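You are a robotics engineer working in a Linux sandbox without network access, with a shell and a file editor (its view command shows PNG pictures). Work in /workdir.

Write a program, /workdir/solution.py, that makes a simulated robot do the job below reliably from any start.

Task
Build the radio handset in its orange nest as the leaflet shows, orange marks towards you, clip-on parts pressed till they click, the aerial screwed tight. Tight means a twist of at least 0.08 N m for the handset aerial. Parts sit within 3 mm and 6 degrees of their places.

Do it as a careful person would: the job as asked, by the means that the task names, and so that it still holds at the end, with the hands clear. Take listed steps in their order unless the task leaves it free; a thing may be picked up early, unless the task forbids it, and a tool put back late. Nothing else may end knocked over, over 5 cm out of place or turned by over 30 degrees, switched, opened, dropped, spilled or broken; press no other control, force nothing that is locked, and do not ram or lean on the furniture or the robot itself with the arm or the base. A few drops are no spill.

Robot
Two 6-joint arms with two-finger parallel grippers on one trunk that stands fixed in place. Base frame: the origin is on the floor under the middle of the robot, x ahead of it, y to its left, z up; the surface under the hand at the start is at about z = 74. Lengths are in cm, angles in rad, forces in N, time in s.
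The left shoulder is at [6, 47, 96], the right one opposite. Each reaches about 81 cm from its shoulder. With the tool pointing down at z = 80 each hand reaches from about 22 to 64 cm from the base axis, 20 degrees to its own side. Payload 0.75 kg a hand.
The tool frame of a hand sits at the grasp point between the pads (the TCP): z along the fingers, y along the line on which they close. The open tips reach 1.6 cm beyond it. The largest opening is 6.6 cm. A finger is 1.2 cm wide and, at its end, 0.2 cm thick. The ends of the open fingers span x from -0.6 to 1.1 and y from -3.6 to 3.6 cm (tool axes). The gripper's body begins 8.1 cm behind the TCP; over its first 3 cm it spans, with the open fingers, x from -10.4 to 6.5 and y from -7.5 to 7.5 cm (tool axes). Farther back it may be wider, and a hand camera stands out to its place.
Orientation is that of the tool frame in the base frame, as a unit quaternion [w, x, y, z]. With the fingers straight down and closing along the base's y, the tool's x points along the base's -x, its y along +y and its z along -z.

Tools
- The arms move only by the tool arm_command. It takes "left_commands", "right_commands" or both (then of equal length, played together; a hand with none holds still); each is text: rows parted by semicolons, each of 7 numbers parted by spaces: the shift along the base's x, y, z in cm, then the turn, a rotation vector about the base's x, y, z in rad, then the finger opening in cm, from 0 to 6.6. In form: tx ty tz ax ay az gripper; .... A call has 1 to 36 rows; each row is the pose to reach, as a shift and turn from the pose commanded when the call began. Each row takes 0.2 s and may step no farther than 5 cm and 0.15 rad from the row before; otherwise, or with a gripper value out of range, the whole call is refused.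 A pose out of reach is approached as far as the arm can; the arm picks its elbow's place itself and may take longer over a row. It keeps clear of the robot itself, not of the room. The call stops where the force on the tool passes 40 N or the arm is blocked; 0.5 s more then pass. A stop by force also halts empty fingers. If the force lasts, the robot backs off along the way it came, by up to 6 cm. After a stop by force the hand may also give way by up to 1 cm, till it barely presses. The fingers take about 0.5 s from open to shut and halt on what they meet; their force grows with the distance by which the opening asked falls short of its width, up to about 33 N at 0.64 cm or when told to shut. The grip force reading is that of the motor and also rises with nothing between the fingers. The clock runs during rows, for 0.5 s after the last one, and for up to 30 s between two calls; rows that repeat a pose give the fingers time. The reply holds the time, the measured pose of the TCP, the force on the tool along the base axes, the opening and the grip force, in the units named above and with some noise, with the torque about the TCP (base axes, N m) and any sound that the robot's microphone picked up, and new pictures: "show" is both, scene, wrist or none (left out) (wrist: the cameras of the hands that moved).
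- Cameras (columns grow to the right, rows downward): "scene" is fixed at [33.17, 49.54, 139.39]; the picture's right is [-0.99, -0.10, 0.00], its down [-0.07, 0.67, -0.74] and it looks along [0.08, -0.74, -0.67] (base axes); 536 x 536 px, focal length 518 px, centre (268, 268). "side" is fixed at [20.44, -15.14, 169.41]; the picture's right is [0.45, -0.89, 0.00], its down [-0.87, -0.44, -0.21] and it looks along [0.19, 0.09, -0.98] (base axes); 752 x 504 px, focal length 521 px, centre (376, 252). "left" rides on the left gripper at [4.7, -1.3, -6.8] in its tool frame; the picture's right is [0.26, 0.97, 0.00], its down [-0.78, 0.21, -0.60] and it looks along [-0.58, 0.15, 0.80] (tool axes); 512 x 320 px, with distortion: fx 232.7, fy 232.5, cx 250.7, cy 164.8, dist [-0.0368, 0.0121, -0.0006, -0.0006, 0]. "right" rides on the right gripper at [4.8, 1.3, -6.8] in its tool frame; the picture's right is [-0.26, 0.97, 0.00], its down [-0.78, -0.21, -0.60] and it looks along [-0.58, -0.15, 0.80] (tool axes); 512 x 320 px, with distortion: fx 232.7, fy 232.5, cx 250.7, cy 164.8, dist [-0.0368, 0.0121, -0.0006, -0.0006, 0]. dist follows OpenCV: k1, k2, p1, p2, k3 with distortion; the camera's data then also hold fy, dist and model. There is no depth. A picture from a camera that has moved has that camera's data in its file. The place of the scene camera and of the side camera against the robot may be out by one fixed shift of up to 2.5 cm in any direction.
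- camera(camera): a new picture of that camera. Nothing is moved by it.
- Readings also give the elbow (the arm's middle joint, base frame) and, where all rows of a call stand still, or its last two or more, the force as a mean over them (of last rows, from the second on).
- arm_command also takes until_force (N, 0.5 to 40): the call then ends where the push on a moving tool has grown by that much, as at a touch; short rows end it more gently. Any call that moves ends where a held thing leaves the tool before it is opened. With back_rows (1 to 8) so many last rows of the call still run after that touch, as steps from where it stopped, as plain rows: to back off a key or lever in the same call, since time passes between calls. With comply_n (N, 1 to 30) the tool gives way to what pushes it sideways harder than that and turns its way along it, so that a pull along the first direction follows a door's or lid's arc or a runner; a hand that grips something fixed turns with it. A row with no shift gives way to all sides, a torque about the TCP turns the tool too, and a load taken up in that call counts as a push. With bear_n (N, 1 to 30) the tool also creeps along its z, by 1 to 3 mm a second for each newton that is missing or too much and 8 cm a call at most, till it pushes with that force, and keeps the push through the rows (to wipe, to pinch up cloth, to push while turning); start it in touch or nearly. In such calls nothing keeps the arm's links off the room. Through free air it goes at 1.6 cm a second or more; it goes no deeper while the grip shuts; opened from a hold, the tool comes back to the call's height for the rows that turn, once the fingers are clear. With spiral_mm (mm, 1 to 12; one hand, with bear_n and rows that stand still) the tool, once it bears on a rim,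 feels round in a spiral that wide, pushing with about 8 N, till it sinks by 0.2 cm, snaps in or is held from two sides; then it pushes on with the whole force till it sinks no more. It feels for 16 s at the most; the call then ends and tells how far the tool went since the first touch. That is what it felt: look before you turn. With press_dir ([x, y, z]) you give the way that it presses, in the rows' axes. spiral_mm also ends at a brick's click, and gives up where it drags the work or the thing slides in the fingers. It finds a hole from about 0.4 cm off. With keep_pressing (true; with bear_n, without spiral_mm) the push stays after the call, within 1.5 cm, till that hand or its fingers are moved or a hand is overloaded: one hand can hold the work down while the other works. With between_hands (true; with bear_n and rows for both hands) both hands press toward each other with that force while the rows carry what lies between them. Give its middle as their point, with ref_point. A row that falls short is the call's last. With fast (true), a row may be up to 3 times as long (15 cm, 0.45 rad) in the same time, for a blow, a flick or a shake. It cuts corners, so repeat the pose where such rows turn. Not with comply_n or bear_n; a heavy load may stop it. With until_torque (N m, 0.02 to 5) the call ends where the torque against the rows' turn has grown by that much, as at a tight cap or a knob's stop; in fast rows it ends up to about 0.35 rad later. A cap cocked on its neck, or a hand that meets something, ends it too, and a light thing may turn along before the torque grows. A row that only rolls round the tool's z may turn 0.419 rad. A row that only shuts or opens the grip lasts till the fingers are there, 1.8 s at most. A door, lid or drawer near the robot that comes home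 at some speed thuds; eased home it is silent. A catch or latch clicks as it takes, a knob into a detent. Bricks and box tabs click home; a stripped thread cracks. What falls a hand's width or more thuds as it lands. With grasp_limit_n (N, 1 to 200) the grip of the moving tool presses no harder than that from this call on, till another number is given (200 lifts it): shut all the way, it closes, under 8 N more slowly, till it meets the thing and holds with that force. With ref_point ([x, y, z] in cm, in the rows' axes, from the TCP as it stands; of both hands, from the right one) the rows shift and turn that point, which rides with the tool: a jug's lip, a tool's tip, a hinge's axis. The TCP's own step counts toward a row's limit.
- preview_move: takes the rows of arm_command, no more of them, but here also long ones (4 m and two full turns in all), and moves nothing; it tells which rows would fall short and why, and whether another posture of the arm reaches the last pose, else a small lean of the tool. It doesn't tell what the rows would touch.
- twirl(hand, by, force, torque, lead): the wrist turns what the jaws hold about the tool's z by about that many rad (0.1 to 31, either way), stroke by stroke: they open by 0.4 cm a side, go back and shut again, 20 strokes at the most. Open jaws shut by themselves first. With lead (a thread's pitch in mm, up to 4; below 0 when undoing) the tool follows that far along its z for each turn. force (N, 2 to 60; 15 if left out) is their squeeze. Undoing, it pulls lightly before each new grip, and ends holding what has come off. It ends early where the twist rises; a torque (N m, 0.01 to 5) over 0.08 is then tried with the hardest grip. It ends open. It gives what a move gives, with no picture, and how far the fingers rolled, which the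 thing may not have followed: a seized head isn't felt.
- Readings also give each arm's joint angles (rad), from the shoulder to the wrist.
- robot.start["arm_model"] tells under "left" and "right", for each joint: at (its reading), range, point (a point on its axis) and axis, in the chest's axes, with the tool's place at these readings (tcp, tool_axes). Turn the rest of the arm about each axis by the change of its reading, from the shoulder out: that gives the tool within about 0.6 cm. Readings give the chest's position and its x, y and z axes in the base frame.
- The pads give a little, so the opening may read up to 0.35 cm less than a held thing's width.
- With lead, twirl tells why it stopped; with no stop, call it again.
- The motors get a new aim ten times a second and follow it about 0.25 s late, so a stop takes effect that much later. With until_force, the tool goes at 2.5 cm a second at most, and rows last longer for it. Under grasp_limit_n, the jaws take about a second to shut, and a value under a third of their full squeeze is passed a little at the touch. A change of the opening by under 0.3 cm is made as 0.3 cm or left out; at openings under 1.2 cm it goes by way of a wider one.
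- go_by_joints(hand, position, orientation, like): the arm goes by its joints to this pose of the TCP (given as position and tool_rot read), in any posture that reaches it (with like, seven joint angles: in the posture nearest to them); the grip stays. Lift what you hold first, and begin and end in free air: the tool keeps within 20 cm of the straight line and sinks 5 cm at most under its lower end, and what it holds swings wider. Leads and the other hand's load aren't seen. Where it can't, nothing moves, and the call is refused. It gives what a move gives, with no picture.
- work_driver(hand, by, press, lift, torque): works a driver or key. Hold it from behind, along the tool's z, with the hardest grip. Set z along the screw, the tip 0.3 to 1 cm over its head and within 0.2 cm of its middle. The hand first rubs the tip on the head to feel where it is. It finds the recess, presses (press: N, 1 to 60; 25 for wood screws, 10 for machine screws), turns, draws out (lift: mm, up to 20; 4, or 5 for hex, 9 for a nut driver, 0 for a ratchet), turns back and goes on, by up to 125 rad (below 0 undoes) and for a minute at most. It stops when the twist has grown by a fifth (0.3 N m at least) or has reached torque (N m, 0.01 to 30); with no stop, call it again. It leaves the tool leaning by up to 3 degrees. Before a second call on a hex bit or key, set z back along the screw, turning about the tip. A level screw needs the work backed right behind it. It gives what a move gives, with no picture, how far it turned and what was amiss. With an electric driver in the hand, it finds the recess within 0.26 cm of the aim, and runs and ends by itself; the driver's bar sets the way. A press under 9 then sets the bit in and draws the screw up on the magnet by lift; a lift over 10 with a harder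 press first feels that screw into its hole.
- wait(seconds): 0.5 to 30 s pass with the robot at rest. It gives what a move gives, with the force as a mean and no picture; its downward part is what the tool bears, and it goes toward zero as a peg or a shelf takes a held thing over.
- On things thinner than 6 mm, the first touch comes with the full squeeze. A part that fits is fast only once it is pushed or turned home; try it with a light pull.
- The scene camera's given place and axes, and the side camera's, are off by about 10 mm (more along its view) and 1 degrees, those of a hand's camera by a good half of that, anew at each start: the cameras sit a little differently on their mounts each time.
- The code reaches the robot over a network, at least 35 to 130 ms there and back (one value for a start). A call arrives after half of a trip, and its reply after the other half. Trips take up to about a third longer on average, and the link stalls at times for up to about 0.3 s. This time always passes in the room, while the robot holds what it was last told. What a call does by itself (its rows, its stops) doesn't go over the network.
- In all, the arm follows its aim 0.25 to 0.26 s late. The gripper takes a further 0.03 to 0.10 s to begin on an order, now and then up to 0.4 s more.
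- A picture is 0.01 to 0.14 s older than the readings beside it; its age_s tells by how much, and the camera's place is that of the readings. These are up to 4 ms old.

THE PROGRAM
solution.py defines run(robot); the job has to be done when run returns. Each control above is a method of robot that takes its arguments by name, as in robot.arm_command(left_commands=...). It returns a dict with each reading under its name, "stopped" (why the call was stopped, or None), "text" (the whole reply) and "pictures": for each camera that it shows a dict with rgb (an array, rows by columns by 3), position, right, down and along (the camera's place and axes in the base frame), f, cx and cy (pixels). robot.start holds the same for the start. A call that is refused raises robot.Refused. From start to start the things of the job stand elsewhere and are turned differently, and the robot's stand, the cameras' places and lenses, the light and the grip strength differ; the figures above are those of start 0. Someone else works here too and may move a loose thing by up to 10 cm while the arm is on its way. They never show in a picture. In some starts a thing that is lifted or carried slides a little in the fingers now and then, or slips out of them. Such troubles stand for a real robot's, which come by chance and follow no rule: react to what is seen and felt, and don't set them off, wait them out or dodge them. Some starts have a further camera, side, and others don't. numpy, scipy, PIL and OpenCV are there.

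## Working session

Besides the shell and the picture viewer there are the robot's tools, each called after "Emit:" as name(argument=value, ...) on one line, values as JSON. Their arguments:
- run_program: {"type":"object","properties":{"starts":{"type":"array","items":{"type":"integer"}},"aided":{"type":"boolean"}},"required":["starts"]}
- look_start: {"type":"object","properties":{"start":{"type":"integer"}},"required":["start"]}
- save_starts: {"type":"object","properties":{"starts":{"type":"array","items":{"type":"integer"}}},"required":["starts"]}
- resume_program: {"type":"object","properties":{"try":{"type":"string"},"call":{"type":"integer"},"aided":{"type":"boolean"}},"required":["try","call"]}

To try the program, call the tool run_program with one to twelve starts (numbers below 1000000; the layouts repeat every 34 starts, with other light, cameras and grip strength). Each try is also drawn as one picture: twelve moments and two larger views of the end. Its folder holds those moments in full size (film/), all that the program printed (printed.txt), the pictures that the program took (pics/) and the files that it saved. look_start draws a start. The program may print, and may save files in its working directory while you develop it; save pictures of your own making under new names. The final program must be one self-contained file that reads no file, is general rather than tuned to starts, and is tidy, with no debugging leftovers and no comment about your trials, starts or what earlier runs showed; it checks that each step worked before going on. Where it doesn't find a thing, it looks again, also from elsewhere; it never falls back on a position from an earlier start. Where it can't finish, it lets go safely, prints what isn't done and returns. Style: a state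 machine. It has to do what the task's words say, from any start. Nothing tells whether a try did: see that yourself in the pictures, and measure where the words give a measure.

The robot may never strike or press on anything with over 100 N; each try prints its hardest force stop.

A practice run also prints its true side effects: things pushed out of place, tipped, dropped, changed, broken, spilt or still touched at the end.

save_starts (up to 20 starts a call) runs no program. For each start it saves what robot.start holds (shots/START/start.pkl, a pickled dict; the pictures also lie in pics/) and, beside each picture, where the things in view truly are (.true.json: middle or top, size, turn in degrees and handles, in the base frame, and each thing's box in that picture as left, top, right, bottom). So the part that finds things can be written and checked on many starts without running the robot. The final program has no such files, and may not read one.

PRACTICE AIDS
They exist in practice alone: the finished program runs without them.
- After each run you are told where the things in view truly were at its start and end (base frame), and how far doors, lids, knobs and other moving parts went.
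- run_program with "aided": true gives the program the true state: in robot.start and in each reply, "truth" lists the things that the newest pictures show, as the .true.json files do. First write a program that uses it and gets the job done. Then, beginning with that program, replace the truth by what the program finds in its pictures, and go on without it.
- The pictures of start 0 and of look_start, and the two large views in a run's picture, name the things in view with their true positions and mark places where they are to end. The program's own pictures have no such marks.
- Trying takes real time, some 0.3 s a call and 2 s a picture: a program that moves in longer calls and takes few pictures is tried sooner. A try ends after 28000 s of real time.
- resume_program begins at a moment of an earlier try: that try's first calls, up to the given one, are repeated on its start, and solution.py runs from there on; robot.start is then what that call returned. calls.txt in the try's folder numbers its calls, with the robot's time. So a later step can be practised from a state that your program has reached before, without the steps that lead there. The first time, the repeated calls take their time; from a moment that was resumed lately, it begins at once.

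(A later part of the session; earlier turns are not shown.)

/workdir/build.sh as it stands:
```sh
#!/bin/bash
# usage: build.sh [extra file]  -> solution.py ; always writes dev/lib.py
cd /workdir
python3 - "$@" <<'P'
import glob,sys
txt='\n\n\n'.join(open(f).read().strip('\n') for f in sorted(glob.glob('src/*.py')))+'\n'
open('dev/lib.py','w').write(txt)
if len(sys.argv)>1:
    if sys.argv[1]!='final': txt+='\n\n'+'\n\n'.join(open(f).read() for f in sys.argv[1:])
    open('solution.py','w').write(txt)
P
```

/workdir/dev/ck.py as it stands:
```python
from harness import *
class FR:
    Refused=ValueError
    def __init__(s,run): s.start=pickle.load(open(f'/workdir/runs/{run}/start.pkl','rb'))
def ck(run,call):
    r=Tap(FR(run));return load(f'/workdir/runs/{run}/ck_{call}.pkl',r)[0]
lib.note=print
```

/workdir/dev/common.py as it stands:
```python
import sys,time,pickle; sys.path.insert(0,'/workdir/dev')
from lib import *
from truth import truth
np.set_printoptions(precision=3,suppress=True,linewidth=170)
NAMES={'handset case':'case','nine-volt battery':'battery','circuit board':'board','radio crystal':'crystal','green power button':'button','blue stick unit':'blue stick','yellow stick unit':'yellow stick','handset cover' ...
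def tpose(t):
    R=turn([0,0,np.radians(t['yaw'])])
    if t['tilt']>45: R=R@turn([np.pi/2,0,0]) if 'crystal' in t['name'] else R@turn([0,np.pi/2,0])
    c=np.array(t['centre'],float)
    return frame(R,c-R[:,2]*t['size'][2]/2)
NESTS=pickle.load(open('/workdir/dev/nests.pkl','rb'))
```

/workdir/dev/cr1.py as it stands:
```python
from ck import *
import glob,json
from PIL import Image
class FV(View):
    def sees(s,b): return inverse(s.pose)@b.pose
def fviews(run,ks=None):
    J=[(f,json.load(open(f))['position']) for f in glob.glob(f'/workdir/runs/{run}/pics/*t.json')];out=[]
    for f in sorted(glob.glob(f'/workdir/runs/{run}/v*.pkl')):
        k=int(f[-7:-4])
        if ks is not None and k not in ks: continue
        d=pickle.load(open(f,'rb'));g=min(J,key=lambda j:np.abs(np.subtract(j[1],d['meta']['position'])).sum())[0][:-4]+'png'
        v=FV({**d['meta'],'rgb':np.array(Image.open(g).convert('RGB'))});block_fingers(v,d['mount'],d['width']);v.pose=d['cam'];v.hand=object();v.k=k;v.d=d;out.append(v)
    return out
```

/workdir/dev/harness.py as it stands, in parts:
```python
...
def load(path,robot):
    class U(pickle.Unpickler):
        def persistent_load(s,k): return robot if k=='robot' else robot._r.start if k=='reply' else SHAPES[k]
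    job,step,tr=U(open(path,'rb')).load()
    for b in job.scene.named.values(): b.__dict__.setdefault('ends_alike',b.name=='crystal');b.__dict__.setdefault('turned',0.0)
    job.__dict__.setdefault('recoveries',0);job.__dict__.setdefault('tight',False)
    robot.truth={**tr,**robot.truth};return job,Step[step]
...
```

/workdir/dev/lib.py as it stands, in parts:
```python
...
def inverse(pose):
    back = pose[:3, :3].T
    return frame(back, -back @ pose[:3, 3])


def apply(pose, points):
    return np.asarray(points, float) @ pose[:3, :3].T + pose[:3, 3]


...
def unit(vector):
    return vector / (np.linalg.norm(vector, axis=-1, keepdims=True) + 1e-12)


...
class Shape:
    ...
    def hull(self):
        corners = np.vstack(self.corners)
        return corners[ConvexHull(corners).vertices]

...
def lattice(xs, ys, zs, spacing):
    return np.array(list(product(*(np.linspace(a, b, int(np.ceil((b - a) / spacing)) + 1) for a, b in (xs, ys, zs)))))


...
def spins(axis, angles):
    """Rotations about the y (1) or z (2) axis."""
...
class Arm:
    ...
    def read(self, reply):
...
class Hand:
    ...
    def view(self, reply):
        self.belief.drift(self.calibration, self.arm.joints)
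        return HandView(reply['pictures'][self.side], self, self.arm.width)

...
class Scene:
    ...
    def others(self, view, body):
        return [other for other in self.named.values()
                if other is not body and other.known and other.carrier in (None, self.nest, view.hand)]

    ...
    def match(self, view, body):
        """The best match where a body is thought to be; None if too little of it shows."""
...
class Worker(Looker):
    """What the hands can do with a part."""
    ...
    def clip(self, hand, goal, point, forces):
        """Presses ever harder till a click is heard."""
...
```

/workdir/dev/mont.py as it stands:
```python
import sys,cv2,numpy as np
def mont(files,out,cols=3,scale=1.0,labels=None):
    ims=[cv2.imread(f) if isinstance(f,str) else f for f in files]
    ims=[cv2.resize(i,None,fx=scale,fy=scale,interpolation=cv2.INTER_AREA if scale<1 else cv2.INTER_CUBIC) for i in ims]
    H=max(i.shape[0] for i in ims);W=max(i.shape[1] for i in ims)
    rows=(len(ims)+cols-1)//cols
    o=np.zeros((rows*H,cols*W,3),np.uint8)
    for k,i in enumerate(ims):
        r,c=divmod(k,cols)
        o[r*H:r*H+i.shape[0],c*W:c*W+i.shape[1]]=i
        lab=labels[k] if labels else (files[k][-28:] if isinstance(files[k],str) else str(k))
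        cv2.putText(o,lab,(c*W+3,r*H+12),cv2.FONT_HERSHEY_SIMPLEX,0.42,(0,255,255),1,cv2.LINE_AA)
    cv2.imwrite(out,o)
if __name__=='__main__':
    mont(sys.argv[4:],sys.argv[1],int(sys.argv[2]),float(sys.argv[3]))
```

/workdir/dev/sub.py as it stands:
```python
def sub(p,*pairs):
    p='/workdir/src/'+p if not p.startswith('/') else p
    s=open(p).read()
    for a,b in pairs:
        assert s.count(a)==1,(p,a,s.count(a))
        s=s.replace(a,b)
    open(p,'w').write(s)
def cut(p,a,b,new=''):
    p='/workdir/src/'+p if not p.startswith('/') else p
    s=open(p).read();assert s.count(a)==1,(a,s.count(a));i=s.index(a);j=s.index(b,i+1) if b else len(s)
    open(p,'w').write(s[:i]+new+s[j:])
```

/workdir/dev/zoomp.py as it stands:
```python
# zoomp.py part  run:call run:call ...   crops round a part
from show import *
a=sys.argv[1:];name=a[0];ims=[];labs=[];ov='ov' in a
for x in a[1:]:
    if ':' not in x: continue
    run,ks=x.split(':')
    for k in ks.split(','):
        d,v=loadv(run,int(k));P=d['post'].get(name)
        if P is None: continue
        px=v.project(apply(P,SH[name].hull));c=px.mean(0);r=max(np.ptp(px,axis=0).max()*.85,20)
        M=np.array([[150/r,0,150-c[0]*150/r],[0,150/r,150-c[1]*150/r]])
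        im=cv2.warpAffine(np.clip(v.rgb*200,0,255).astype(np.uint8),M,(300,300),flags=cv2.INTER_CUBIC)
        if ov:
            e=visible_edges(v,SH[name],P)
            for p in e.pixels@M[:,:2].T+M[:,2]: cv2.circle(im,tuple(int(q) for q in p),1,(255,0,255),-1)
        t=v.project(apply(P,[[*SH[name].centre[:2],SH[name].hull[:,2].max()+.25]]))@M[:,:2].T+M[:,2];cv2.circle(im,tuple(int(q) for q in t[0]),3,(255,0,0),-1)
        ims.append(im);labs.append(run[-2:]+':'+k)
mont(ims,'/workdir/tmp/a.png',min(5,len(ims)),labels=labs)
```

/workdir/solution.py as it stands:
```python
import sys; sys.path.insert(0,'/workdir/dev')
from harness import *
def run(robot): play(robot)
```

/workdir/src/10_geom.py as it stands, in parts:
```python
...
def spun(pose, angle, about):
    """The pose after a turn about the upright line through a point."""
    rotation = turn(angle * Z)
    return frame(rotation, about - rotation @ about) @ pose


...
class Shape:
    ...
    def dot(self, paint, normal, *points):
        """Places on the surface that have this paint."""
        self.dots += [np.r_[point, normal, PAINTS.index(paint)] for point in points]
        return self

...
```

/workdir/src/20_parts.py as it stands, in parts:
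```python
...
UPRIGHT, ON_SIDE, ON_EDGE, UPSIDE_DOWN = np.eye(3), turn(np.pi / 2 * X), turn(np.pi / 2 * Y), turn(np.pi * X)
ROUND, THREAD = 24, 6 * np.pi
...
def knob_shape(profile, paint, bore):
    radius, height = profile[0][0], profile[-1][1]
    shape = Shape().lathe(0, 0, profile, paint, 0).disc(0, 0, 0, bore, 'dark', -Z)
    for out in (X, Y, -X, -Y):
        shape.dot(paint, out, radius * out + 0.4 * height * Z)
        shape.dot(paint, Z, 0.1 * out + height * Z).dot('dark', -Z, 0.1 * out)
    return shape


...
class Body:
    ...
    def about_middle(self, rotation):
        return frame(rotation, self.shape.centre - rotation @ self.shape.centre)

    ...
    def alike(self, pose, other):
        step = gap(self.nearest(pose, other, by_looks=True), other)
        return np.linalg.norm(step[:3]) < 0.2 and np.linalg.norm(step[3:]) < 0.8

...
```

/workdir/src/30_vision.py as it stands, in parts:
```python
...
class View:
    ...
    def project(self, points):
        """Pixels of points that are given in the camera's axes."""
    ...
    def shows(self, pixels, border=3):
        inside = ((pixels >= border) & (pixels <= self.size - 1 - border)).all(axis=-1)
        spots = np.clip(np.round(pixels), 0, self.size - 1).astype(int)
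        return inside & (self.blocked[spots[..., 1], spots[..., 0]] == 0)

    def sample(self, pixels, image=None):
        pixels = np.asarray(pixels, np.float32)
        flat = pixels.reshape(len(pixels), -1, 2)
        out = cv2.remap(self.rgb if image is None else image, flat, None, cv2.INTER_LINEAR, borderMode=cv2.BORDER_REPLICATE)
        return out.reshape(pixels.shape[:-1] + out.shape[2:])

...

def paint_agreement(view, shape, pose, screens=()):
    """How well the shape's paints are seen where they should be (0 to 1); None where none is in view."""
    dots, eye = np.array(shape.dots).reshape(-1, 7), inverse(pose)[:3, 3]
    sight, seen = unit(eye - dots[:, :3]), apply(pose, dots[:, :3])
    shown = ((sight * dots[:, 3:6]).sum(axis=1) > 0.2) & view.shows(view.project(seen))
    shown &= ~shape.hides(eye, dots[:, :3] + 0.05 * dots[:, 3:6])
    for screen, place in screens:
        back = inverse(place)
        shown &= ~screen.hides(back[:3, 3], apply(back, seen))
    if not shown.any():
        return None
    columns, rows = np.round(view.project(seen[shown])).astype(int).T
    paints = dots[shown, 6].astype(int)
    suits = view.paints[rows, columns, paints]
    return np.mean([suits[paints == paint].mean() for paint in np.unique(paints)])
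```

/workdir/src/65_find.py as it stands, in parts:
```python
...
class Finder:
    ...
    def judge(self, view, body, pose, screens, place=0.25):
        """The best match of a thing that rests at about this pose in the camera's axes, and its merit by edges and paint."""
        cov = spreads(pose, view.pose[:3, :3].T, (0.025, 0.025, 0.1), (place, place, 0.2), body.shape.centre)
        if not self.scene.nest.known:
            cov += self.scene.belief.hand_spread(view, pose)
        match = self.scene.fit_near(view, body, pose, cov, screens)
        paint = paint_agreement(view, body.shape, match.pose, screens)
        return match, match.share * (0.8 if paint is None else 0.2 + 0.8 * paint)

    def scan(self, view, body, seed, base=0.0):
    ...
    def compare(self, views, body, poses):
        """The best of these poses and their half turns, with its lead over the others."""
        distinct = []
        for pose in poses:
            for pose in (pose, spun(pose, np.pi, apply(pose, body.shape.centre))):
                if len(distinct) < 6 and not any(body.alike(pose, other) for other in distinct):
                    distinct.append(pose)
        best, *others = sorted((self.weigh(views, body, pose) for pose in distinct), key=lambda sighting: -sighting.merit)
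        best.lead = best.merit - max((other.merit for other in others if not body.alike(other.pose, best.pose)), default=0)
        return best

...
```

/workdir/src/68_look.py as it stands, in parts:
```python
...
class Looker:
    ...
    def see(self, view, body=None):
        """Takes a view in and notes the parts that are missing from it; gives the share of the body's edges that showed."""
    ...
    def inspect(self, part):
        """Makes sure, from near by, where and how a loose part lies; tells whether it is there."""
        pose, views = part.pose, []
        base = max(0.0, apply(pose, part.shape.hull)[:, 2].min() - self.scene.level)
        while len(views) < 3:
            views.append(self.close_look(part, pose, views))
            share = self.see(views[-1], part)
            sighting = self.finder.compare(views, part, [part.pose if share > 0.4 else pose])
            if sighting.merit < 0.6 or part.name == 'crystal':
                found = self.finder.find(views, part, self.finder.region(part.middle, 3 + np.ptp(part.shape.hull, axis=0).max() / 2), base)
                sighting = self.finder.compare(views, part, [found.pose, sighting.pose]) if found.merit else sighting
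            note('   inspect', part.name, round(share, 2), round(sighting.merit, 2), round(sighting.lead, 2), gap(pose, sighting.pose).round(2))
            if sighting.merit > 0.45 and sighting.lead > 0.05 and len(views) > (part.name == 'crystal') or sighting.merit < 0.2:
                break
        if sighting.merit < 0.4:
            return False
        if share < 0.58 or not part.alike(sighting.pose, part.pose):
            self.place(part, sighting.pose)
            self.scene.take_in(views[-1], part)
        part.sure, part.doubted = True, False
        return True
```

View /workdir/tmp/a.png

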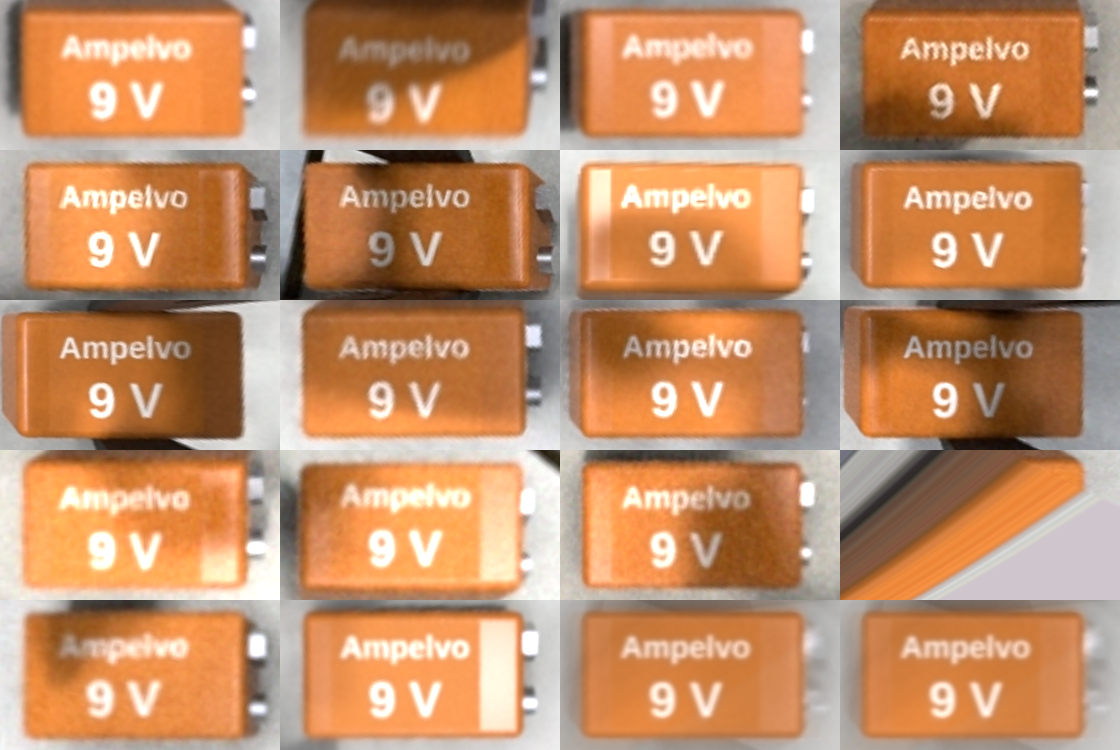

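```bash
cd /workdir/dev; python3 - <<'P'
from sub import *
sub('30_vision.py',('''def paint_agreement(''','''def lettering(view, pose):
    """Whether the battery's label reads the right way round at this pose, from -1 to 1: its upper line is the longer one."""
    ink = lattice((-1.5, -0.9), (0.4, 0.7), (1.68, 1.68), 0.1)
    pixels = view.project(apply(pose, np.stack([ink, ink * [-1, -1, 1] - 0.28 * X])))
    if unit(inverse(pose)[:3, 3] - ink[0])[2] < 0.3 or not view.shows(pixels).all():
        return 0.0
    red, _, blue = view.sample(pixels).mean(axis=1).T
    return np.clip(5 * (blue / (red + 0.01)) @ [1, -1], -1, 1)


def paint_agreement('''))
sub('65_find.py',('''        return match, match.share * (0.8 if paint is None else 0.2 + 0.8 * paint)
''','''        label = 0.8 + 0.2 * lettering(view, match.pose) if body.name == 'battery' else 1.0
        return match, label * match.share * (0.8 if paint is None else 0.2 + 0.8 * paint)
'''))
P
cd ..; ./build.sh; grep -h 'inspect button' runs/03[248]_start*/notes.txt | cut -c1-90 | head -30; dev/nt.sh 038_start44 'LOCATE button' 42 | cut -c1-260
```

```text
   inspect button 0.92 0.92 0.52 [-0.01 -0.01  0.    0.08 -0.11 -0.06]
   inspect button 0.14 0.49 0.49 [ 0.   -0.   -0.   -0.84  0.28  0.01]
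   inspect button 0.18 0.2 0.2 [ 0.    0.    0.    0.17  0.07 -0.02]
   inspect button 0.26 0.23 0.23 [ 0.    0.01  0.01  0.13 -0.   -0.04]
   inspect button 0.36 0.27 0.27 [-0.   -0.   -0.   -0.53  0.83  0.24]
   inspect button 0.01 0.04 0.02 [-0.    0.08 -0.    1.04  0.27 -0.24]
   inspect button 0.92 0.92 0.5 [-0.01 -0.    0.    0.08 -0.11 -0.06]
   inspect button 0.84 0.81 0.18 [-0.01  0.   -0.   -0.02 -0.11  0.08]
   inspect button 0.71 0.92 0.49 [ 0.    3.13  0.01  0.03 -0.06  2.45]
   inspect button 0.63 0.63 0.06 [-0.01 -0.01 -0.    0.08 -0.16 -0.09]
   inspect button 0.92 0.9 0.44 [-0.01 -0.01 -0.   -0.   -0.16 -0.05]

LOCATE button c142 t633: |v144=.63 |inspect button .63 .63 .06 [-.01 -.01 0 .08 -.16 -.09]
PLAN button c144 t647: |plan button [('left', 15.5, -53), ('right', 1.3, 23)]
PICK button c144 t647: |v145=.58 |miss [0 .02 -.05] |width 1.1 of 1.2 miss [.04 -.02 -.05] 33.1 |v149=.73 [0 0 0 -.02 .01 -.22]
LAY button c149 t675: |v151=.72 |miss [.11 -.01 .07] |v155=.75
PLAN button c155 t694: |plan button [('right', 1.3, 23)]
PICK button c155 t694: |v157=.66 |miss [-.04 .05 -.07] |width 1.05 of 1.2 miss [.06 .19 -.02] 33.1 |v161=-
INSERT button c161 t716: |vantage [-1.5 -2.6 .4] |v163=- |v164=-
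 peck [0 0] [0 .09 .33] [.01 .1 .33] [-1.6 -1. 9.5] 1.05
 peck [0 -.02] [-.1 .02 .34] [-.09 .03 .32] [-3. -2.9 9.1] 1.05
 peck [.02 -.02] [-.01 -.01 .32] [.02 -.02 .31] [5.5 3.7 10.6] 1.05
 peck [-.02 -.06] [.06 -.03 .35] [.07 -.02 .33] [5.9 4.7 9.2] 1.05
 peck [-.04 -.06] [-.09 -.13 .32] [-.06 -.12 .31] [-2.1 -2.1 10.5] 1.05
 peck [-.04 -.02] [.1 -.03 .34] [.1 -.03 .32] [-.9 -1.9 9.] 1.05
 peck [-.04 -.02] [-.11 -.1 .32] [-.1 -.09 .3] [.5 .2 9.7] 1.05 |vantage [-1.5 -2.6 .4] |v179=- |v180=-
 peck [0 0] [.06 .05 .35] [.09 .08 .33] [-1.2 -2.1 9.4] 1.05
 peck [-.02 -.02] [-.15 -.02 .35] [-.11 .01 .32] [-1.4 -1.6 10.5] 1.05
 peck [0 -.02] [.03 .02 .35] [.06 .04 .34] [4.6 5. 10.1] 1.05
 peck [0 -.06] [-.08 -.12 .35] [-.04 -.11 .34] [4.1 3.3 11.1] 1.05
 peck [0 -.02] [.09 -.04 .36] [.08 -.03 .35] [5.7 3.5 10.] 1.05
 peck [-.04 .06] [-.07 .08 .36] [-.07 .08 .34] [-1.5 -1.6 8.9] 1.05
 peck [-.02 -.02] [.02 -.05 .37] [.07 -.03 .35] [2.5 2.3 9.5] 1.05
 peck [-.02 -.02] [.05 -.14 .36] [.03 -.14 .34] [-1.9 -2.5 7.9] 1.05
 peck [-.04 -.02] [-.13 .14 .33] [-.12 .15 .31] [1.9 2.2 9.2] 1.05
 peck [-.04 -.02] [-.02 -.07 .34] [0 -.07 .33] [4.4 4. 10.5] 1.05
 peck [-.02 .04] [.07 .04 .35] [.08 .06 .33] [-.9 -.6 10.] 1.05
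 peck [-.04 .02] [-.05 -.04 .36] [-.04 -.04 .34] [-2.8 -.5 10.] 1.05
 peck [0 .14] [-.08 .22 .37] [-.07 .22 .35] [-2.7 -2. 9.4] 1.05
 peck [0 .12] [-.05 .13 .35] [-.04 .13 .33] [-2.7 -2.6 9.8] 1.05
 >> Setback in INSERT: the button does not go in
RECOVER button c208 t814: |v211=- |miss [.04 .17 -.06] |v215=.66 [0 0 0 -.21 -.01 .01]
PLAN button c215 t835: |plan button [('right', 1.3, 23)]
PICK button c215 t835: |v216=.76 |miss [-.1 .05 -.03] |width 1.05 of 1.2 miss [.06 .09 0] 33.2 |v220=-
INSERT button c220 t844: |vantage [-1.5 -2.6 .3] |v222=- |v223=-
 peck [0 0] [-.05 .07 .39] [-.02 .09 .37] [-.9 -.6 8.4] 1.05
 peck [0 -.02] [0 -.03 .37] [0 -.04 .36] [-1.1 -1. 9.1] 1.05
 peck [.04 .02] [.04 .01 .38] [.04 -.01 .36] [2.2 2.9 8.4] 1.05
 peck [-.08 0] [-.01 -.07 .39] [0 -.06 .38] [-2.6 -1.3 10.1] 1.05
 peck [-.08 0] [-.03 .07 .37] [-.01 .09 .36] [-2.5 -2.8 9.3] 1.05
 peck [-.08 0] [-.16 .01 .4] [-.14 .03 .38] [-2.6 -2.4 8.9] 1.05
 peck [-.08 -.02] [-.15 .05 .39] [-.14 .04 .38] [-1.3 -1.8 10.2] 1.05 |vantage [-1.5 -2.6 .3] |v238=- |v239=-
 peck [0 0] [.05 .01 .39] [.05 .01 .38] [-3.1 -2.7 9.5] 1.05
```

```bash
cd /workdir/dev; sed -i 's/im=cv2.warpAffine(np.clip(v.rgb\*200,0,255)/im=cv2.warpAffine(np.clip(v.rgb[...,::-1]*200,0,255)/' zoomp.py; python3 zoomp.py button 038_start44:144,145,149,151,155,157,161,163,215,216 2>&1 | tail -3; grep -E 'find button' ../runs/038_start44/notes.txt
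```

```text
   find button 0.67 0.08 [63.   3.5 74.6]
```

View /workdir/tmp/a.png

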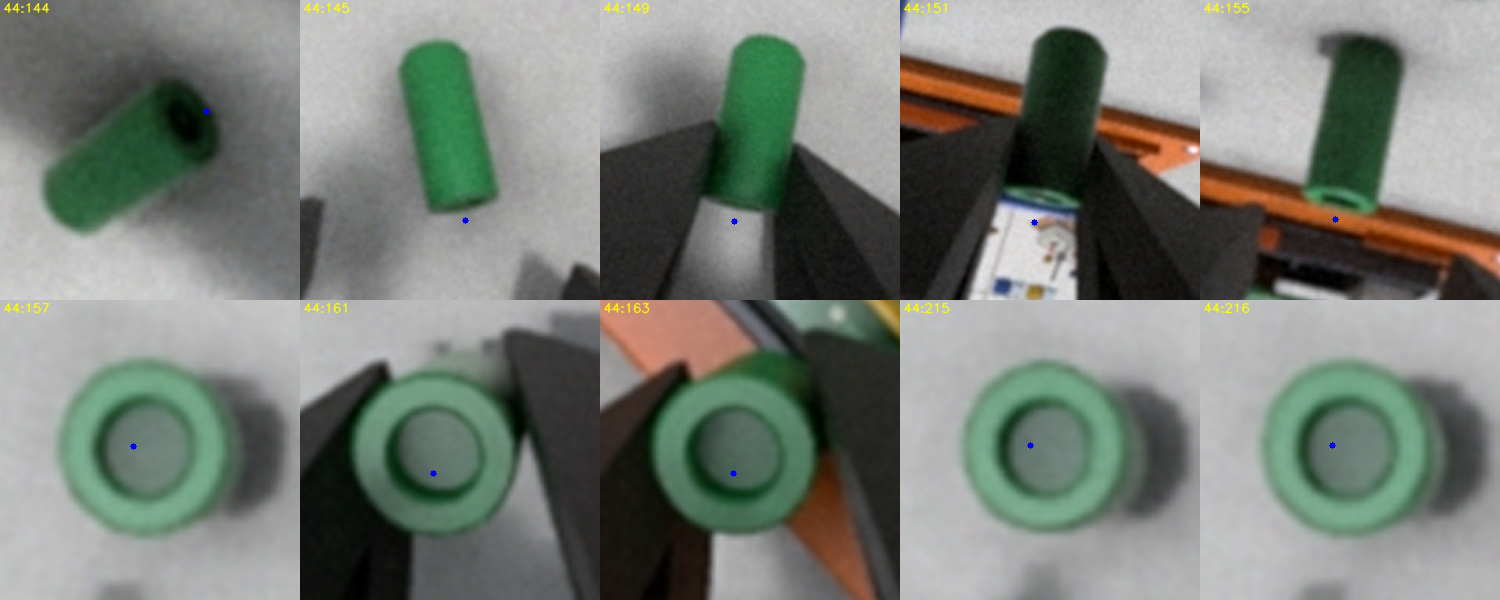

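```bash
cd /workdir/dev; export OPENBLAS_NUM_THREADS=1; python3 - <<'P'
s=open('cr1.py').read()
s=s.replace("g=min(J,key=lambda j:np.abs(np.subtract(j[1],d['meta']['position'])).sum())[0][:-4]+'png'","g=min(J,key=lambda j:np.abs(np.subtract(j[1],d['meta']['position'])).sum())[0][:-4]+'png'")
P
ls ../runs/038_start44/pics | head -8; ls ../runs/038_start44/pics | wc -l; ls ../runs/038_start44/v*.pkl | wc -l; cat show.py | head -20; du -sh ../runs; df -h /workdir | tail -1
```

```text
000_left.json
000_left.png
000_right.json
000_right.png
000_scene.json
000_scene.png
000_side.json
000_side.png
320
155
from common import *
import viz,glob
from PIL import Image
from mont import mont
def loadv(run,k):
    d=pickle.load(open(f'/workdir/runs/{run}/v{k:03d}.pkl','rb'))
    import json
    f=min(glob.glob(f'/workdir/runs/{run}/pics/*_{d["side"]}.json'),key=lambda f:np.abs(np.subtract(json.load(open(f))['position'],d['meta']['position'])).sum()+1e-4*abs(int(f.split('/')[-1].split('_')[0])-1.1*k))[:-4]+'png'
    v=View({**d['meta'],'rgb':np.array(Image.open(f).convert('RGB'))});block_fingers(v,d['mount'],d['width']);return d,v
SH={'nest':nest_shape(),**{p.name:p.shape for p in kit()}}
def draw(d,v,s=2,key='post',crop=None):
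    it=[(SH[n],P,[(SH[m],Q) for m,Q in d[key].items() if m!=n and apply(Q,SH[m].hull)[:,2].min()>.5]) for n,P in d[key].items() if d['merits'].get(n) is not None]
    return viz.overlay(v,it,s,crop)
if __name__=='__main__':
    a=sys.argv[1:];raw='raw' in a;zoom='zoom' in a;ks=[int(x) for x in a[1:] if x.isdigit()];ims=[]
    for k in ks:
        d,v=loadv(a[0],k);s=3 if zoom else 1.5 if len(ks)<=4 else 1
        crop=(150,50,360,230) if zoom else None
        im=viz.overlay(v,[],s,crop) if raw else draw(d,v,s,'prior' if 'prior' in a else 'post',crop=crop);ims.append(im)
    mont(ims,'/workdir/tmp/a.png',2 if len(ks)<=4 else 3,labels=[str(k) for k in ks])
1.2G	../runs
/dev/vda        252G  2.9G   79G   4% /
```

```bash
cd /workdir/dev; export OPENBLAS_NUM_THREADS=1; cat > bore.py <<'P'
from cr1 import *
K={'button':(.585,.38),'lens':(.585,.35),'blue cap':(.88,.35),'yellow cap':(.88,.35)}
def ratio(v,name,pose):
    sh=SHAPES[name];top=sh.hull[:,2].max();eye=inverse(pose)[:3,3];s=unit(eye-sh.centre)[2]
    z=top if s>0 else 0;a=np.arange(12)*np.pi/6;circ=np.c_[np.cos(a),np.sin(a),0*a]
    r=K[name][1]
    px=v.project(apply(pose,np.stack([circ*.17+z*Z,circ*(r+.11)+(z-(.08 if s>0 else 0))*Z])))
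    if not v.shows(px).all(): return s,None
    c=v.sample(px).max(-1);return s,np.median(c[0])/np.median(c[1])
for run in sys.argv[1:]:
    ks=set()
    for f in sorted(glob.glob(f'/workdir/runs/{run}/v*.pkl')):
        d=pickle.load(open(f,'rb'))
        if any(d['merits'].get(n,0)>.55 and np.linalg.norm(d['post'][n][:3,3])<17 for n in K): ks.add(int(f[-7:-4]))
    out={n:[] for n in K}
    for v in fviews(run,ks):
        for n in K:
            if v.d['merits'].get(n,0)>.55 and np.linalg.norm(v.d['post'][n][:3,3])<17:
                s,r=ratio(v,n,v.d['post'][n])
                if r and abs(s)>.25 and len(out[n])<9: out[n].append('%+.1f:%.2f'%(s,r))
    for n in K:
        if out[n]: print(run[-8:],n,*out[n])
P
python3 bore.py 038_start44 038_start37 038_start57 038_start13 034_start0 032_start1 032_start7 037_start0
```

```text
_start44 button +0.4:0.48 +0.7:0.40 +0.3:0.88 +0.3:0.67 +1.0:0.74 +1.0:0.74 +1.0:0.74 +1.0:0.72 +1.0:0.73
_start44 lens +0.5:1.00 +0.8:1.16 +0.8:1.16 +0.8:0.90 +0.8:1.04 +0.4:1.00 +0.4:1.03 +0.4:1.00 +0.4:0.96
_start44 blue cap +0.5:1.01 +0.9:1.00 +0.9:1.00 +0.6:1.02 +0.6:1.01 +0.9:1.02 +0.5:1.01 +0.4:1.03 +0.4:1.10
_start44 yellow cap +0.5:1.00 +0.5:1.02 +0.8:1.00 +0.8:0.99 +0.3:1.03 +0.8:1.00 +0.8:1.00 +0.8:1.00 +0.8:1.00
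_start37 button +0.6:0.81 +0.9:0.94 +1.0:1.14 +1.0:1.24 +0.9:1.05 +0.8:1.19 +0.8:1.07 +0.9:1.37 +0.9:1.30
_start37 lens +0.9:1.07 +0.9:1.14 +0.9:1.10 +0.9:1.10 +0.8:1.07 +0.9:0.96 +0.9:1.15 +0.9:1.18 +0.9:1.25
_start37 blue cap +1.0:1.01 +0.8:1.01 +0.8:1.02 +0.9:1.00 +1.0:1.01 +1.0:1.00 +0.7:1.00 +0.8:1.00 +0.8:1.00
_start37 yellow cap +0.5:1.02 +0.5:1.03 +0.9:1.00 +1.0:1.00 +1.0:1.03 +0.8:1.00
_start57 button -0.6:0.13 -0.5:0.14 -0.6:0.10 +0.6:0.75 +0.9:0.78 +1.0:1.45 +0.8:1.27 +0.8:1.26 +1.0:1.33
_start57 lens +0.9:1.18 +0.9:1.19 +0.6:1.01 +0.5:0.83 +0.5:0.83 +0.9:1.26 +0.9:1.16 +0.7:0.96 +0.7:0.87
_start57 blue cap +0.9:1.00 +1.0:0.99 +1.0:1.03 +1.0:1.02 +1.0:1.01 +1.0:1.02 +0.5:1.01 +0.6:1.02
_start57 yellow cap +0.7:1.01 +0.3:1.01 +0.3:1.01 +0.9:0.98 +0.6:1.00 +0.5:1.04 +0.5:1.47 +0.6:0.91
_start13 button -0.6:0.06 -0.5:0.39 -0.6:0.23 -0.6:0.42 -0.4:0.51 +0.9:0.82 +1.0:1.33 +0.9:1.40 +0.8:1.30
_start13 lens +0.5:0.92 +0.4:0.94 +0.8:1.04 +0.9:1.09 +0.8:1.25 +0.5:0.98 +0.5:0.99 +0.9:1.13 +0.8:1.23
_start13 blue cap +0.9:1.03 +0.8:0.98 +0.7:1.02 +0.7:1.04 +0.8:0.97
_start13 yellow cap +0.9:1.01 +0.9:1.01 +0.8:0.98 +0.8:1.07 +0.8:1.06 +0.9:0.99
4_start0 button +0.6:0.78 +0.9:0.77 +1.0:1.28 +0.4:1.16 +0.9:1.16
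4_start0 blue cap +0.3:1.01 +0.8:0.99
4_start0 yellow cap +0.8:1.00 +0.8:1.00 +1.0:0.99 +1.0:1.01
2_start1 button +0.4:0.90 +0.3:0.98 +0.7:0.60 +0.8:0.52
2_start1 yellow cap +1.0:1.00 +1.0:1.01 +0.9:1.05 +1.0:1.00 +0.9:1.04 +0.8:1.00 +0.8:0.99 +0.8:1.01 +0.8:0.99
2_start7 yellow cap +0.8:1.00 +0.9:0.99
7_start0 button +0.9:1.03 +0.9:0.87 +0.8:0.88 +0.8:0.90 +0.7:1.01 +0.8:0.96 +0.8:1.09 +0.4:0.89 +0.8:1.08
7_start0 lens +0.9:1.17 +0.8:1.22 +0.8:0.96 +0.8:1.01 +0.8:1.01 +0.7:1.12 +0.7:1.06
7_start0 blue cap +0.9:0.97 +0.8:1.00 +0.8:1.00
7_start0 yellow cap +0.7:0.99 +0.8:1.00 +0.9:1.02 +0.8:1.07 +0.8:1.00
```

```bash
cd /workdir/dev; export OPENBLAS_NUM_THREADS=1; cat > bore2.py <<'P'
from cr1 import *
from mont import mont
n='button';sh=SHAPES[n];D=[]
for run in '038_start44 038_start37 038_start57 038_start13 034_start0 032_start1 032_start0 032_start7 037_start0'.split():
    ks=[]
    for f in sorted(glob.glob(f'/workdir/runs/{run}/v*.pkl')):
        d=pickle.load(open(f,'rb'))
        if d['merits'].get(n,0)>.5 and np.linalg.norm(d['post'][n][:3,3])<19 and abs(unit(inverse(d['post'][n])[:3,3]-sh.centre)[2])>.3: ks.append(int(f[-7:-4]))
    for v in fviews(run,set(ks[:6])): D.append((run,v.k,v,v.d['post'][n]))
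ims=[];labs=[]
for run,k,v,pose in D:
    s=unit(inverse(pose)[:3,3]-sh.centre)[2];z=2.48*(s>0);a=np.arange(12)*np.pi/6;circ=np.c_[np.cos(a),np.sin(a),0*a]
    c=v.sample(v.project(apply(pose,np.stack([circ*r+z*Z for r in (.12,.28,.48)])))).max(-1)
    r1=np.exp(np.mean(np.log(c[1]/c[2])));r0=np.exp(np.mean(np.log(c[0]/c[2])))
    g=np.stack(np.meshgrid(*[np.linspace(-.8,.8,130)]*2,[z]),-1)[:,:,0]
    ims.append(np.clip(v.sample(v.project(apply(pose,g)))[...,::-1]*255,0,255).astype(np.uint8));labs.append('%s %+.1f %.2f %.2f'%(run[-2:],s,r0,r1))
mont(ims,'/workdir/tmp/a.png',10,labels=labs)
P
python3 bore2.py
```

```text
/workdir/dev/bore2.py:14: RuntimeWarning: divide by zero encountered in log
  r1=np.exp(np.mean(np.log(c[1]/c[2])));r0=np.exp(np.mean(np.log(c[0]/c[2])))
```

View /workdir/tmp/a.png

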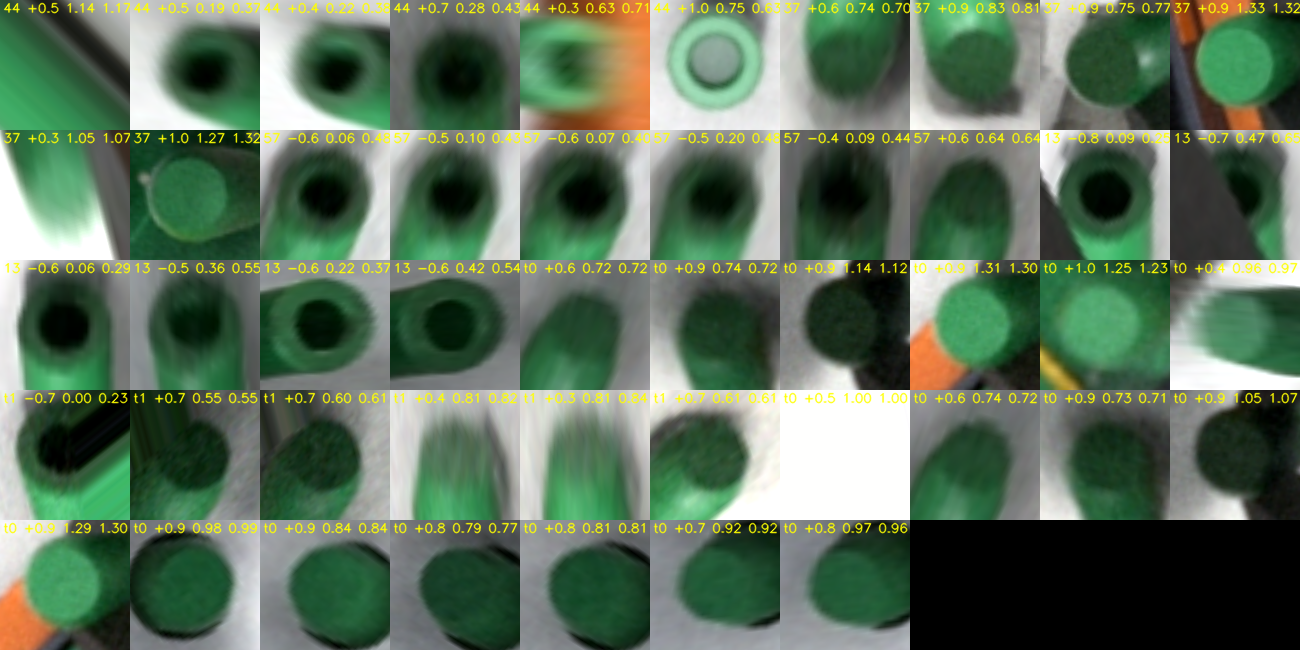

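```bash
cd /workdir/dev; export OPENBLAS_NUM_THREADS=1; python3 - <<'P'
from sub import *
sub('30_vision.py',('''def paint_agreement(''','''def bore(view, shape, pose):
    """Whether the end of a knob that faces the eye looks as it should, from -1 to 1: the lower one is hollow, and so darker inside."""
    facing = unit(inverse(pose)[:3, 3] - shape.centre)[2]
    circle = spins(2, np.arange(12) * np.pi / 6)[..., 0]
    pixels = view.project(apply(pose, np.stack([0.12 * circle, 0.46 * circle]) + 2 * shape.centre * (facing > 0)))
    if not view.shows(pixels).all():
        return 0.0
    middle, rim = view.sample(pixels).max(axis=2)
    closed = np.clip((np.median(middle) / (np.percentile(rim, 20) + 0.005) - 0.85) / 0.12, -1, 1)
    return closed * np.sign(facing) * np.clip(5 * abs(facing) - 1, 0, 1)


def paint_agreement('''))
sub('65_find.py',('''        label = 0.8 + 0.2 * lettering(view, match.pose) if body.name == 'battery' else 1.0
        return match, label * match.share * (0.8 if paint is None else 0.2 + 0.8 * paint)
''','''        right_way = (lettering(view, match.pose) if body.name == 'battery'
                     else bore(view, body.shape, match.pose) if body.symmetry == ROUND and body.joint == 'clip' else 0.0)
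        return match, match.share * (0.8 if paint is None else 0.2 + 0.8 * paint) * (1 + 0.3 * min(right_way, 0))
'''),
('''        """The best of these poses and their half turns, with its lead over the others."""''','''        """The best of these poses and their half turns, with its lead over the others."""'''),
('''            for pose in (pose, spun(pose, np.pi, apply(pose, body.shape.centre))):
''','''            turned = pose @ body.about_middle(UPSIDE_DOWN) if body.symmetry == ROUND else spun(pose, np.pi, apply(pose, body.shape.centre))
            for pose in (pose, turned):
'''))
sub('20_parts.py',("shape.dot(paint, Z, 0.1 * out + height * Z).dot('dark', -Z, 0.1 * out)","shape.dot(paint, Z, 0.1 * out + height * Z)"))
sub('68_look.py',("sighting.lead > 0.05 and","sighting.lead > 0.13 and"))
P
cd ..; ./build.sh; grep -n 'centre' src/10_geom.py | head -5; cd dev; cat > insp.py <<'P'
# replays the inspect views of a run for a part: merits of believed pose and flipped
from cr1 import *
import re
for run in sys.argv[2:]:
    t=open(f'/workdir/runs/{run}/notes.txt').read()
    out=[]
    for m in re.finditer(r'\[v(\d+)\]\n   see[^\n]*\n   inspect ([a-z ]+?) ([\d.]+) ([\d.]+) ([\d.]+)',t):
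        if m[2] not in sys.argv[1].split(','): continue
        k=int(m[1]);v,=fviews(run,{k});w=Worker(FR(run));sc=w.scene
        for n,P in v.d['post'].items():
            b=sc.named[n];b.local=v.pose@P
        p=sc.named[m[2]];s=w.finder.compare([v],p,[p.pose])
        out.append('%s v%d %s/%s->%.2f/%.2f%s'%(m[2][:6],k,m[4],m[5],s.merit,s.lead,'' if p.alike(s.pose,p.pose) else ' FLIP'))
    print(run[-7:],'; '.join(out))
P
python3 insp.py "battery,button,lens,blue cap,yellow cap" 038_start44 038_start37 038_start57 038_start13 032_start0 032_start7 032_start13 032_start1
```

```text
201:    def centre(self):
start44 batter v35 0.86/0.02->0.86/0.28; batter v36 0.83/0.02->0.78/0.24; batter v37 0.83/0.02->0.82/0.28; blue c v48 0.97/0.97->0.97/0.49; blue c v114 0.93/0.93->0.93/0.45; button v144 0.63/0.06->0.71/0.27 FLIP
start37 batter v50 0.81/0.05->0.73/0.16 FLIP; lens v117 0.88/0.88->0.88/0.55; button v141 0.92/0.49->0.92/0.42; blue c v296 0.98/0.98->0.98/0.59; yellow v311 0.96/0.96->0.96/0.53
start57 batter v34 0.91/0.1->0.91/0.35; button v99 0.9/0.44->0.63/0.11; lens v288 0.91/0.91->0.91/0.57; blue c v304 0.98/0.98->0.98/0.49; yellow v318 0.83/0.83->0.83/0.66
start13 batter v34 0.73/0.08->0.73/0.27; button v123 0.81/0.18->0.84/0.21; lens v262 0.92/0.92->0.92/0.53; blue c v279 0.9/0.9->0.90/0.57; yellow v293 0.95/0.95->0.95/0.59
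_start0 batter v36 0.89/0.06->0.89/0.31; button v97 0.92/0.52->0.86/0.40; button v124 0.49/0.49->0.51/0.31; button v127 0.2/0.2->0.21/0.09; button v128 0.23/0.23->0.23/0.09; button v129 0.27/0.27->0.36/0.15 FLIP; button v131 0.04/0.02->0.02/0.01 FLIP
_start7 batter v36 0.81/0.22->0.81/0.40
start13 batter v40 0.81/0.0->0.81/0.24; batter v41 0.82/0.02->0.81/0.28; batter v42 0.85/0.08->0.89/0.41
_start1 yellow v24 0.88/0.88->0.88/0.56; batter v48 0.81/0.04->0.81/0.27; batter v49 0.85/0.07->0.89/0.33; batter v63 0.8/0.03->0.80/0.26; batter v64 0.82/0.05->0.83/0.30; batter v80 0.79/0.04->0.79/0.27; batter v81 0.8/0.21->0.81/0.49
```

```bash
cd /workdir/dev; export OPENBLAS_NUM_THREADS=1; python3 - <<'P'
from sub import *
sub('30_vision.py',('''    pixels = view.project(apply(pose, np.stack([0.12 * circle, 0.46 * circle]) + 2 * shape.centre * (facing > 0)))
''','''    end, radius = (2 * shape.centre, 0.39) if facing > 0 else (0 * Z, 0.47)
    pixels = view.project(apply(pose, end + np.stack([0.12 * circle, radius * circle])))
'''))
P
cd ..; ./build.sh; cd dev; python3 insp.py "button" 038_start44 038_start37 038_start57 038_start13; cd ..; dev/nt.sh 038_start37 'LOCATE crystal c122|call 126' 75 | cut -c1-300
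```

```text
start44 button v144 0.63/0.06->0.71/0.26 FLIP
start37 button v141 0.92/0.49->0.92/0.42
start57 button v99 0.9/0.44->0.90/0.38
start13 button v123 0.81/0.18->0.84/0.21

PLAN crystal c126 t489: |plan crystal [('left', 9.1, -60)]
PICK crystal c126 t489: |v127=.63 |miss [.07 -.04 .03] |width 1.18 of 1.3 miss [.07 -.06 .02] 33.5 |v132=-
INSERT crystal c132 t503: |vantage [0 0 .2] |v133=-
 peck [0 0] [.05 .01 .26] [.02 .02 .08] [4.9 -6.2 6.1] 1.18 |press 16 [-.01 .03 .05] [.2 1.7 15.1] |HEARD snap |press 22 [-.05 .03 -.11] [2.2 -1.6 19.7] True
RELEASE crystal c137 t517: |v140=.82 |seated off [0 0 0 .03 0 .02]
VERIFY crystal c140 t521:
 >> The crystal is fitted. |truth [52.7, 7.1, 77.7] 90.0 0
LOCATE button c140 t521: |v141=.71 |inspect button .71 .92 .49 [0 3.13 .01 .03 -.06 2.45] |v141=-
PLAN button c141 t529: |plan button [('left', 6.0, 45)]
PICK button c141 t529: |v142=.94 |miss [.06 .12 .1] |width 1.05 of 1.2 miss [.02 .1 .12] 33.3 |v146=.89
INSERT button c146 t541: |vantage [-4.8 -1.3 0] |v147=.98 |v148=.48
 peck [0 0] [.02 -.09 .34] [-.06 -.05 .08] [-3.7 6.6 8.] 1.03 |HEARD snap |press 16 [-.01 -.03 -.02] [.8 3.2 14.9] True
RELEASE button c151 t561: |v154=.44 |seated off [0 0 0 .06 0 -.02]
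VERIFY button c154 t564:
 >> The button is fitted. |truth [50.3, 5.9, 78.3] -162.0 0
LOCATE blue stick c154 t564: |v155=.76 |inspect blue stick .76 .73 .64 [.01 .01 -.01 .01 .06 -.03]
PLAN blue stick c155 t568: |plan blue stick [('right', .4, -8), ('left', 6.1, -52)]
PICK blue stick c155 t568: |v157=.88 |miss [-.01 .12 -.07] |width 2.48 of 2.6 miss [.14 .02 -.04] 32.5 |v161=.81
LAY blue stick c161 t599: |v162=.79 |miss [.1 -.06 -.12] |v166=.75
PLAN blue stick c166 t610: |plan blue stick [('left', 6.1, -52)]
PICK blue stick c166 t610: |v168=.77 |miss [.09 .02 -.06] |width 2.48 of 2.6 miss [.08 0 -.06] 32.8 |v172=.74
INSERT blue stick c172 t629: |vantage [0 0 .1] |v173=.66
 peck [0 0] [.16 .04 .32] [.13 .04 .23] [.2 -.2 9.] 2.48 |press 16 [.13 .05 .22] [2.5 -.4 16.4] |press 22 [.14 .05 .21] [-6. 2.2 25.2] |press 28 [.14 .05 .19] [2.3 -2.1 28.5] |press 33 [.17 .05 .15] [3.7 -2.4 34.6]
 peck [0 0] [-.06 -.05 .26] [-.04 -.05 .09] [-.3 -.4 8.] 2.48 |press 16 [.01 -.06 .04] [1.8 -1.8 15.5] |HEARD snap |press 22 [.02 -.05 -.15] [6.5 -3.8 19.1] True
RELEASE blue stick c183 t656: |v186=.61 |seated off [0 0 0 .02 0 .01]
VERIFY blue stick c186 t660:
 >> The blue stick is fitted. |truth [51.7, 11.3, 78.6] 90.0 0
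LOCATE yellow stick c186 t660: |v188=.74 |inspect yellow stick .74 .74 .61 [0 0 0 -.01 -.1 .01]
PLAN yellow stick c188 t671: |plan yellow stick [('right', 9.4, 45)]
PICK yellow stick c188 t671: |v189=.87 |miss [.08 .06 -.02] |width 2.48 of 2.6 miss [.15 -.01 -.04] 33.1 |v193=.79
INSERT yellow stick c193 t689: |vantage [0 0 1.3] |v194=.76
 peck [0 0] [.12 .01 .19] [.09 -.01 .01] [3. 5.3 8.4] 2.48 |HEARD snap |press 16 [.07 -.01 -.1] [-1.6 -.4 15.9] True
RELEASE yellow stick c199 t709: |v202=.81 |seated off [0 0 0 -.02 -.02 .01]
VERIFY yellow stick c202 t713:
 >> The yellow stick is fitted. |truth [51.7, 2.9, 78.6] 180.0 0
LOCATE cover c202 t713: |v204=.73 |inspect cover .73 .71 .29 [.01 0 0 -.01 .02 -.07]
PLAN cover c204 t726: |plan cover [('left', 1.0, 15)]
PICK cover c204 t726: |v205=.93 |miss [-.07 .12 -.09] |width 5.63 of 5.8 miss [-.09 .11 -.1] 8.9 |v209=.66
INSERT cover c209 t742: |vantage [-6. 0 1.] |v210=.59 |v211=.75
 peck [0 0] [-.11 .05 .13] [-.08 .04 .03] [9.2 -6.8 8.8] 5.67 |press 16 [-.08 .04 .01] [7.3 -5.1 15.1] |HEARD snap |press 22 [-.08 .05 -.08] [1.8 -1.6 20.6] True
RELEASE cover c218 t761: |v221=.90 |seated off [0 0 0 -.03 -.01 -.02]
VERIFY cover c221 t765:
 >> The cover is fitted. |truth [51.6, 7.1, 77.8] -90.0 0
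LOCATE aerial c221 t765: |v223=.82 |inspect aerial .82 .89 .89 [.01 -.01 .01 .06 .13 -.21]
PLAN aerial c223 t778: |plan aerial [('right', 1.0, 15), ('left', 1.8, -15)]
PICK aerial c223 t778: |v225=.64 |miss [.04 -.05 .05] |width 1.89 of 1.9 miss [.32 .14 .12] 32.8 |v231=.66 [0 -.01 0 -.23 .01 -.07]
LAY aerial c231 t814: |v233=.56 |miss [-.04 0 -.18] |v237=.75 [0 0 0 -.2 -.01 0]
PLAN aerial c237 t832: |plan aerial [('left', 1.8, -15)]
PICK aerial c237 t832: |v239=.77 |miss [0 .02 0] |width 1.89 of 1.9 miss [.01 -.27 .05] 32.3 |v243=.73 [-.01 0 0 .29 0 .18]
INSERT aerial c243 t853: |vantage [0 0 .2] |v244=.73
 peck [0 0] [-.02 .01 .54] [0 0 .29] [6.6 -5.9 7.7] 1.89
SCREW aerial c246 t863: |sweep .8000000000000003 -.5999999999999999
 stroke .59 .6 [.01 -.06 -.04 .08] [0 0 0 0]
 stroke 1.4 2.0 [.07 -.13 .36 .11] [0 0 0 0]
 stroke 1.4 3.4 [.05 -.07 .05 .09] [.01 .02 -.11 -.01]
 stroke 1.4 4.8 [.02 -.12 -.05 .09] [-.03 -.05 -.1 0]
 stroke 1.4 6.2 [.03 -.19 0 .11] [0 -.09 -.01 .02]
 stroke 1.39 7.6 [-.01 -.05 -.1 .12] [-.04 .07 -.09 .03]
 stroke 1.39 9.0 [.02 -.13 0 .09] [-.02 -.01 0 -.02]
 stroke 1.4 10.4 [-.01 -.01 -.04 .08] [-.03 .11 -.03 -.01]
 stroke 1.4 11.8 [.01 -.11 -.14 .12] [-.01 .02 -.11 .03]
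 stroke 1.4 13.2 [.02 -.06 -.07 .08] [.01 .04 -.03 -.03]
 stroke 1.4 14.6 [0 -.07 -.13 .05] [0 -.01 -.05 -.04]
 stroke 1.4 16.0 [.02 -.04 -.13 .14] [.02 .03 -.06 .06]
 stroke 1.4 17.4 [.01 -.06 -.02 .1] [0 0 .11 .02]
 stroke 1.39 18.8 [.04 -.12 -.04 .25] [.03 -.05 .08 .15] balked
 stroke .68 19.4 [-.05 .5 -.51 .25] [-.06 .56 -.39 .15] firm balked |STOP stopped in row 3 (left hand): the torque grew by the amount asked; the commanded pose is n
 stroke .1 19.5 [-.11 .16 -.5 -.18] [-.12 .22 -.37 -.28] firm balked |STOP stopped in row 6 (left hand): the torque grew by the amount asked; the commanded pose is n
 stroke .65 20.2 [.05 .22 -.51 -.25] [.04 .28 -.38 -.35] firm balked
RELEASE aerial c279 t995: |v282=.76 |seated off [0 .01 0 -.01 .01 -.02]
VERIFY aerial c283 t1002:
 >> The aerial is fitted. |truth [53.2, 7.0, 83.5] -97.0 0
PLAN lens c283 t1002: |plan lens [('left', 2.8, -15)]
PICK lens c283 t1002: |v284=.98 |miss [.11 .07 .09] |width 1.09 of 1.2 miss [.15 .03 .1] 33.4 |v288=.94
```

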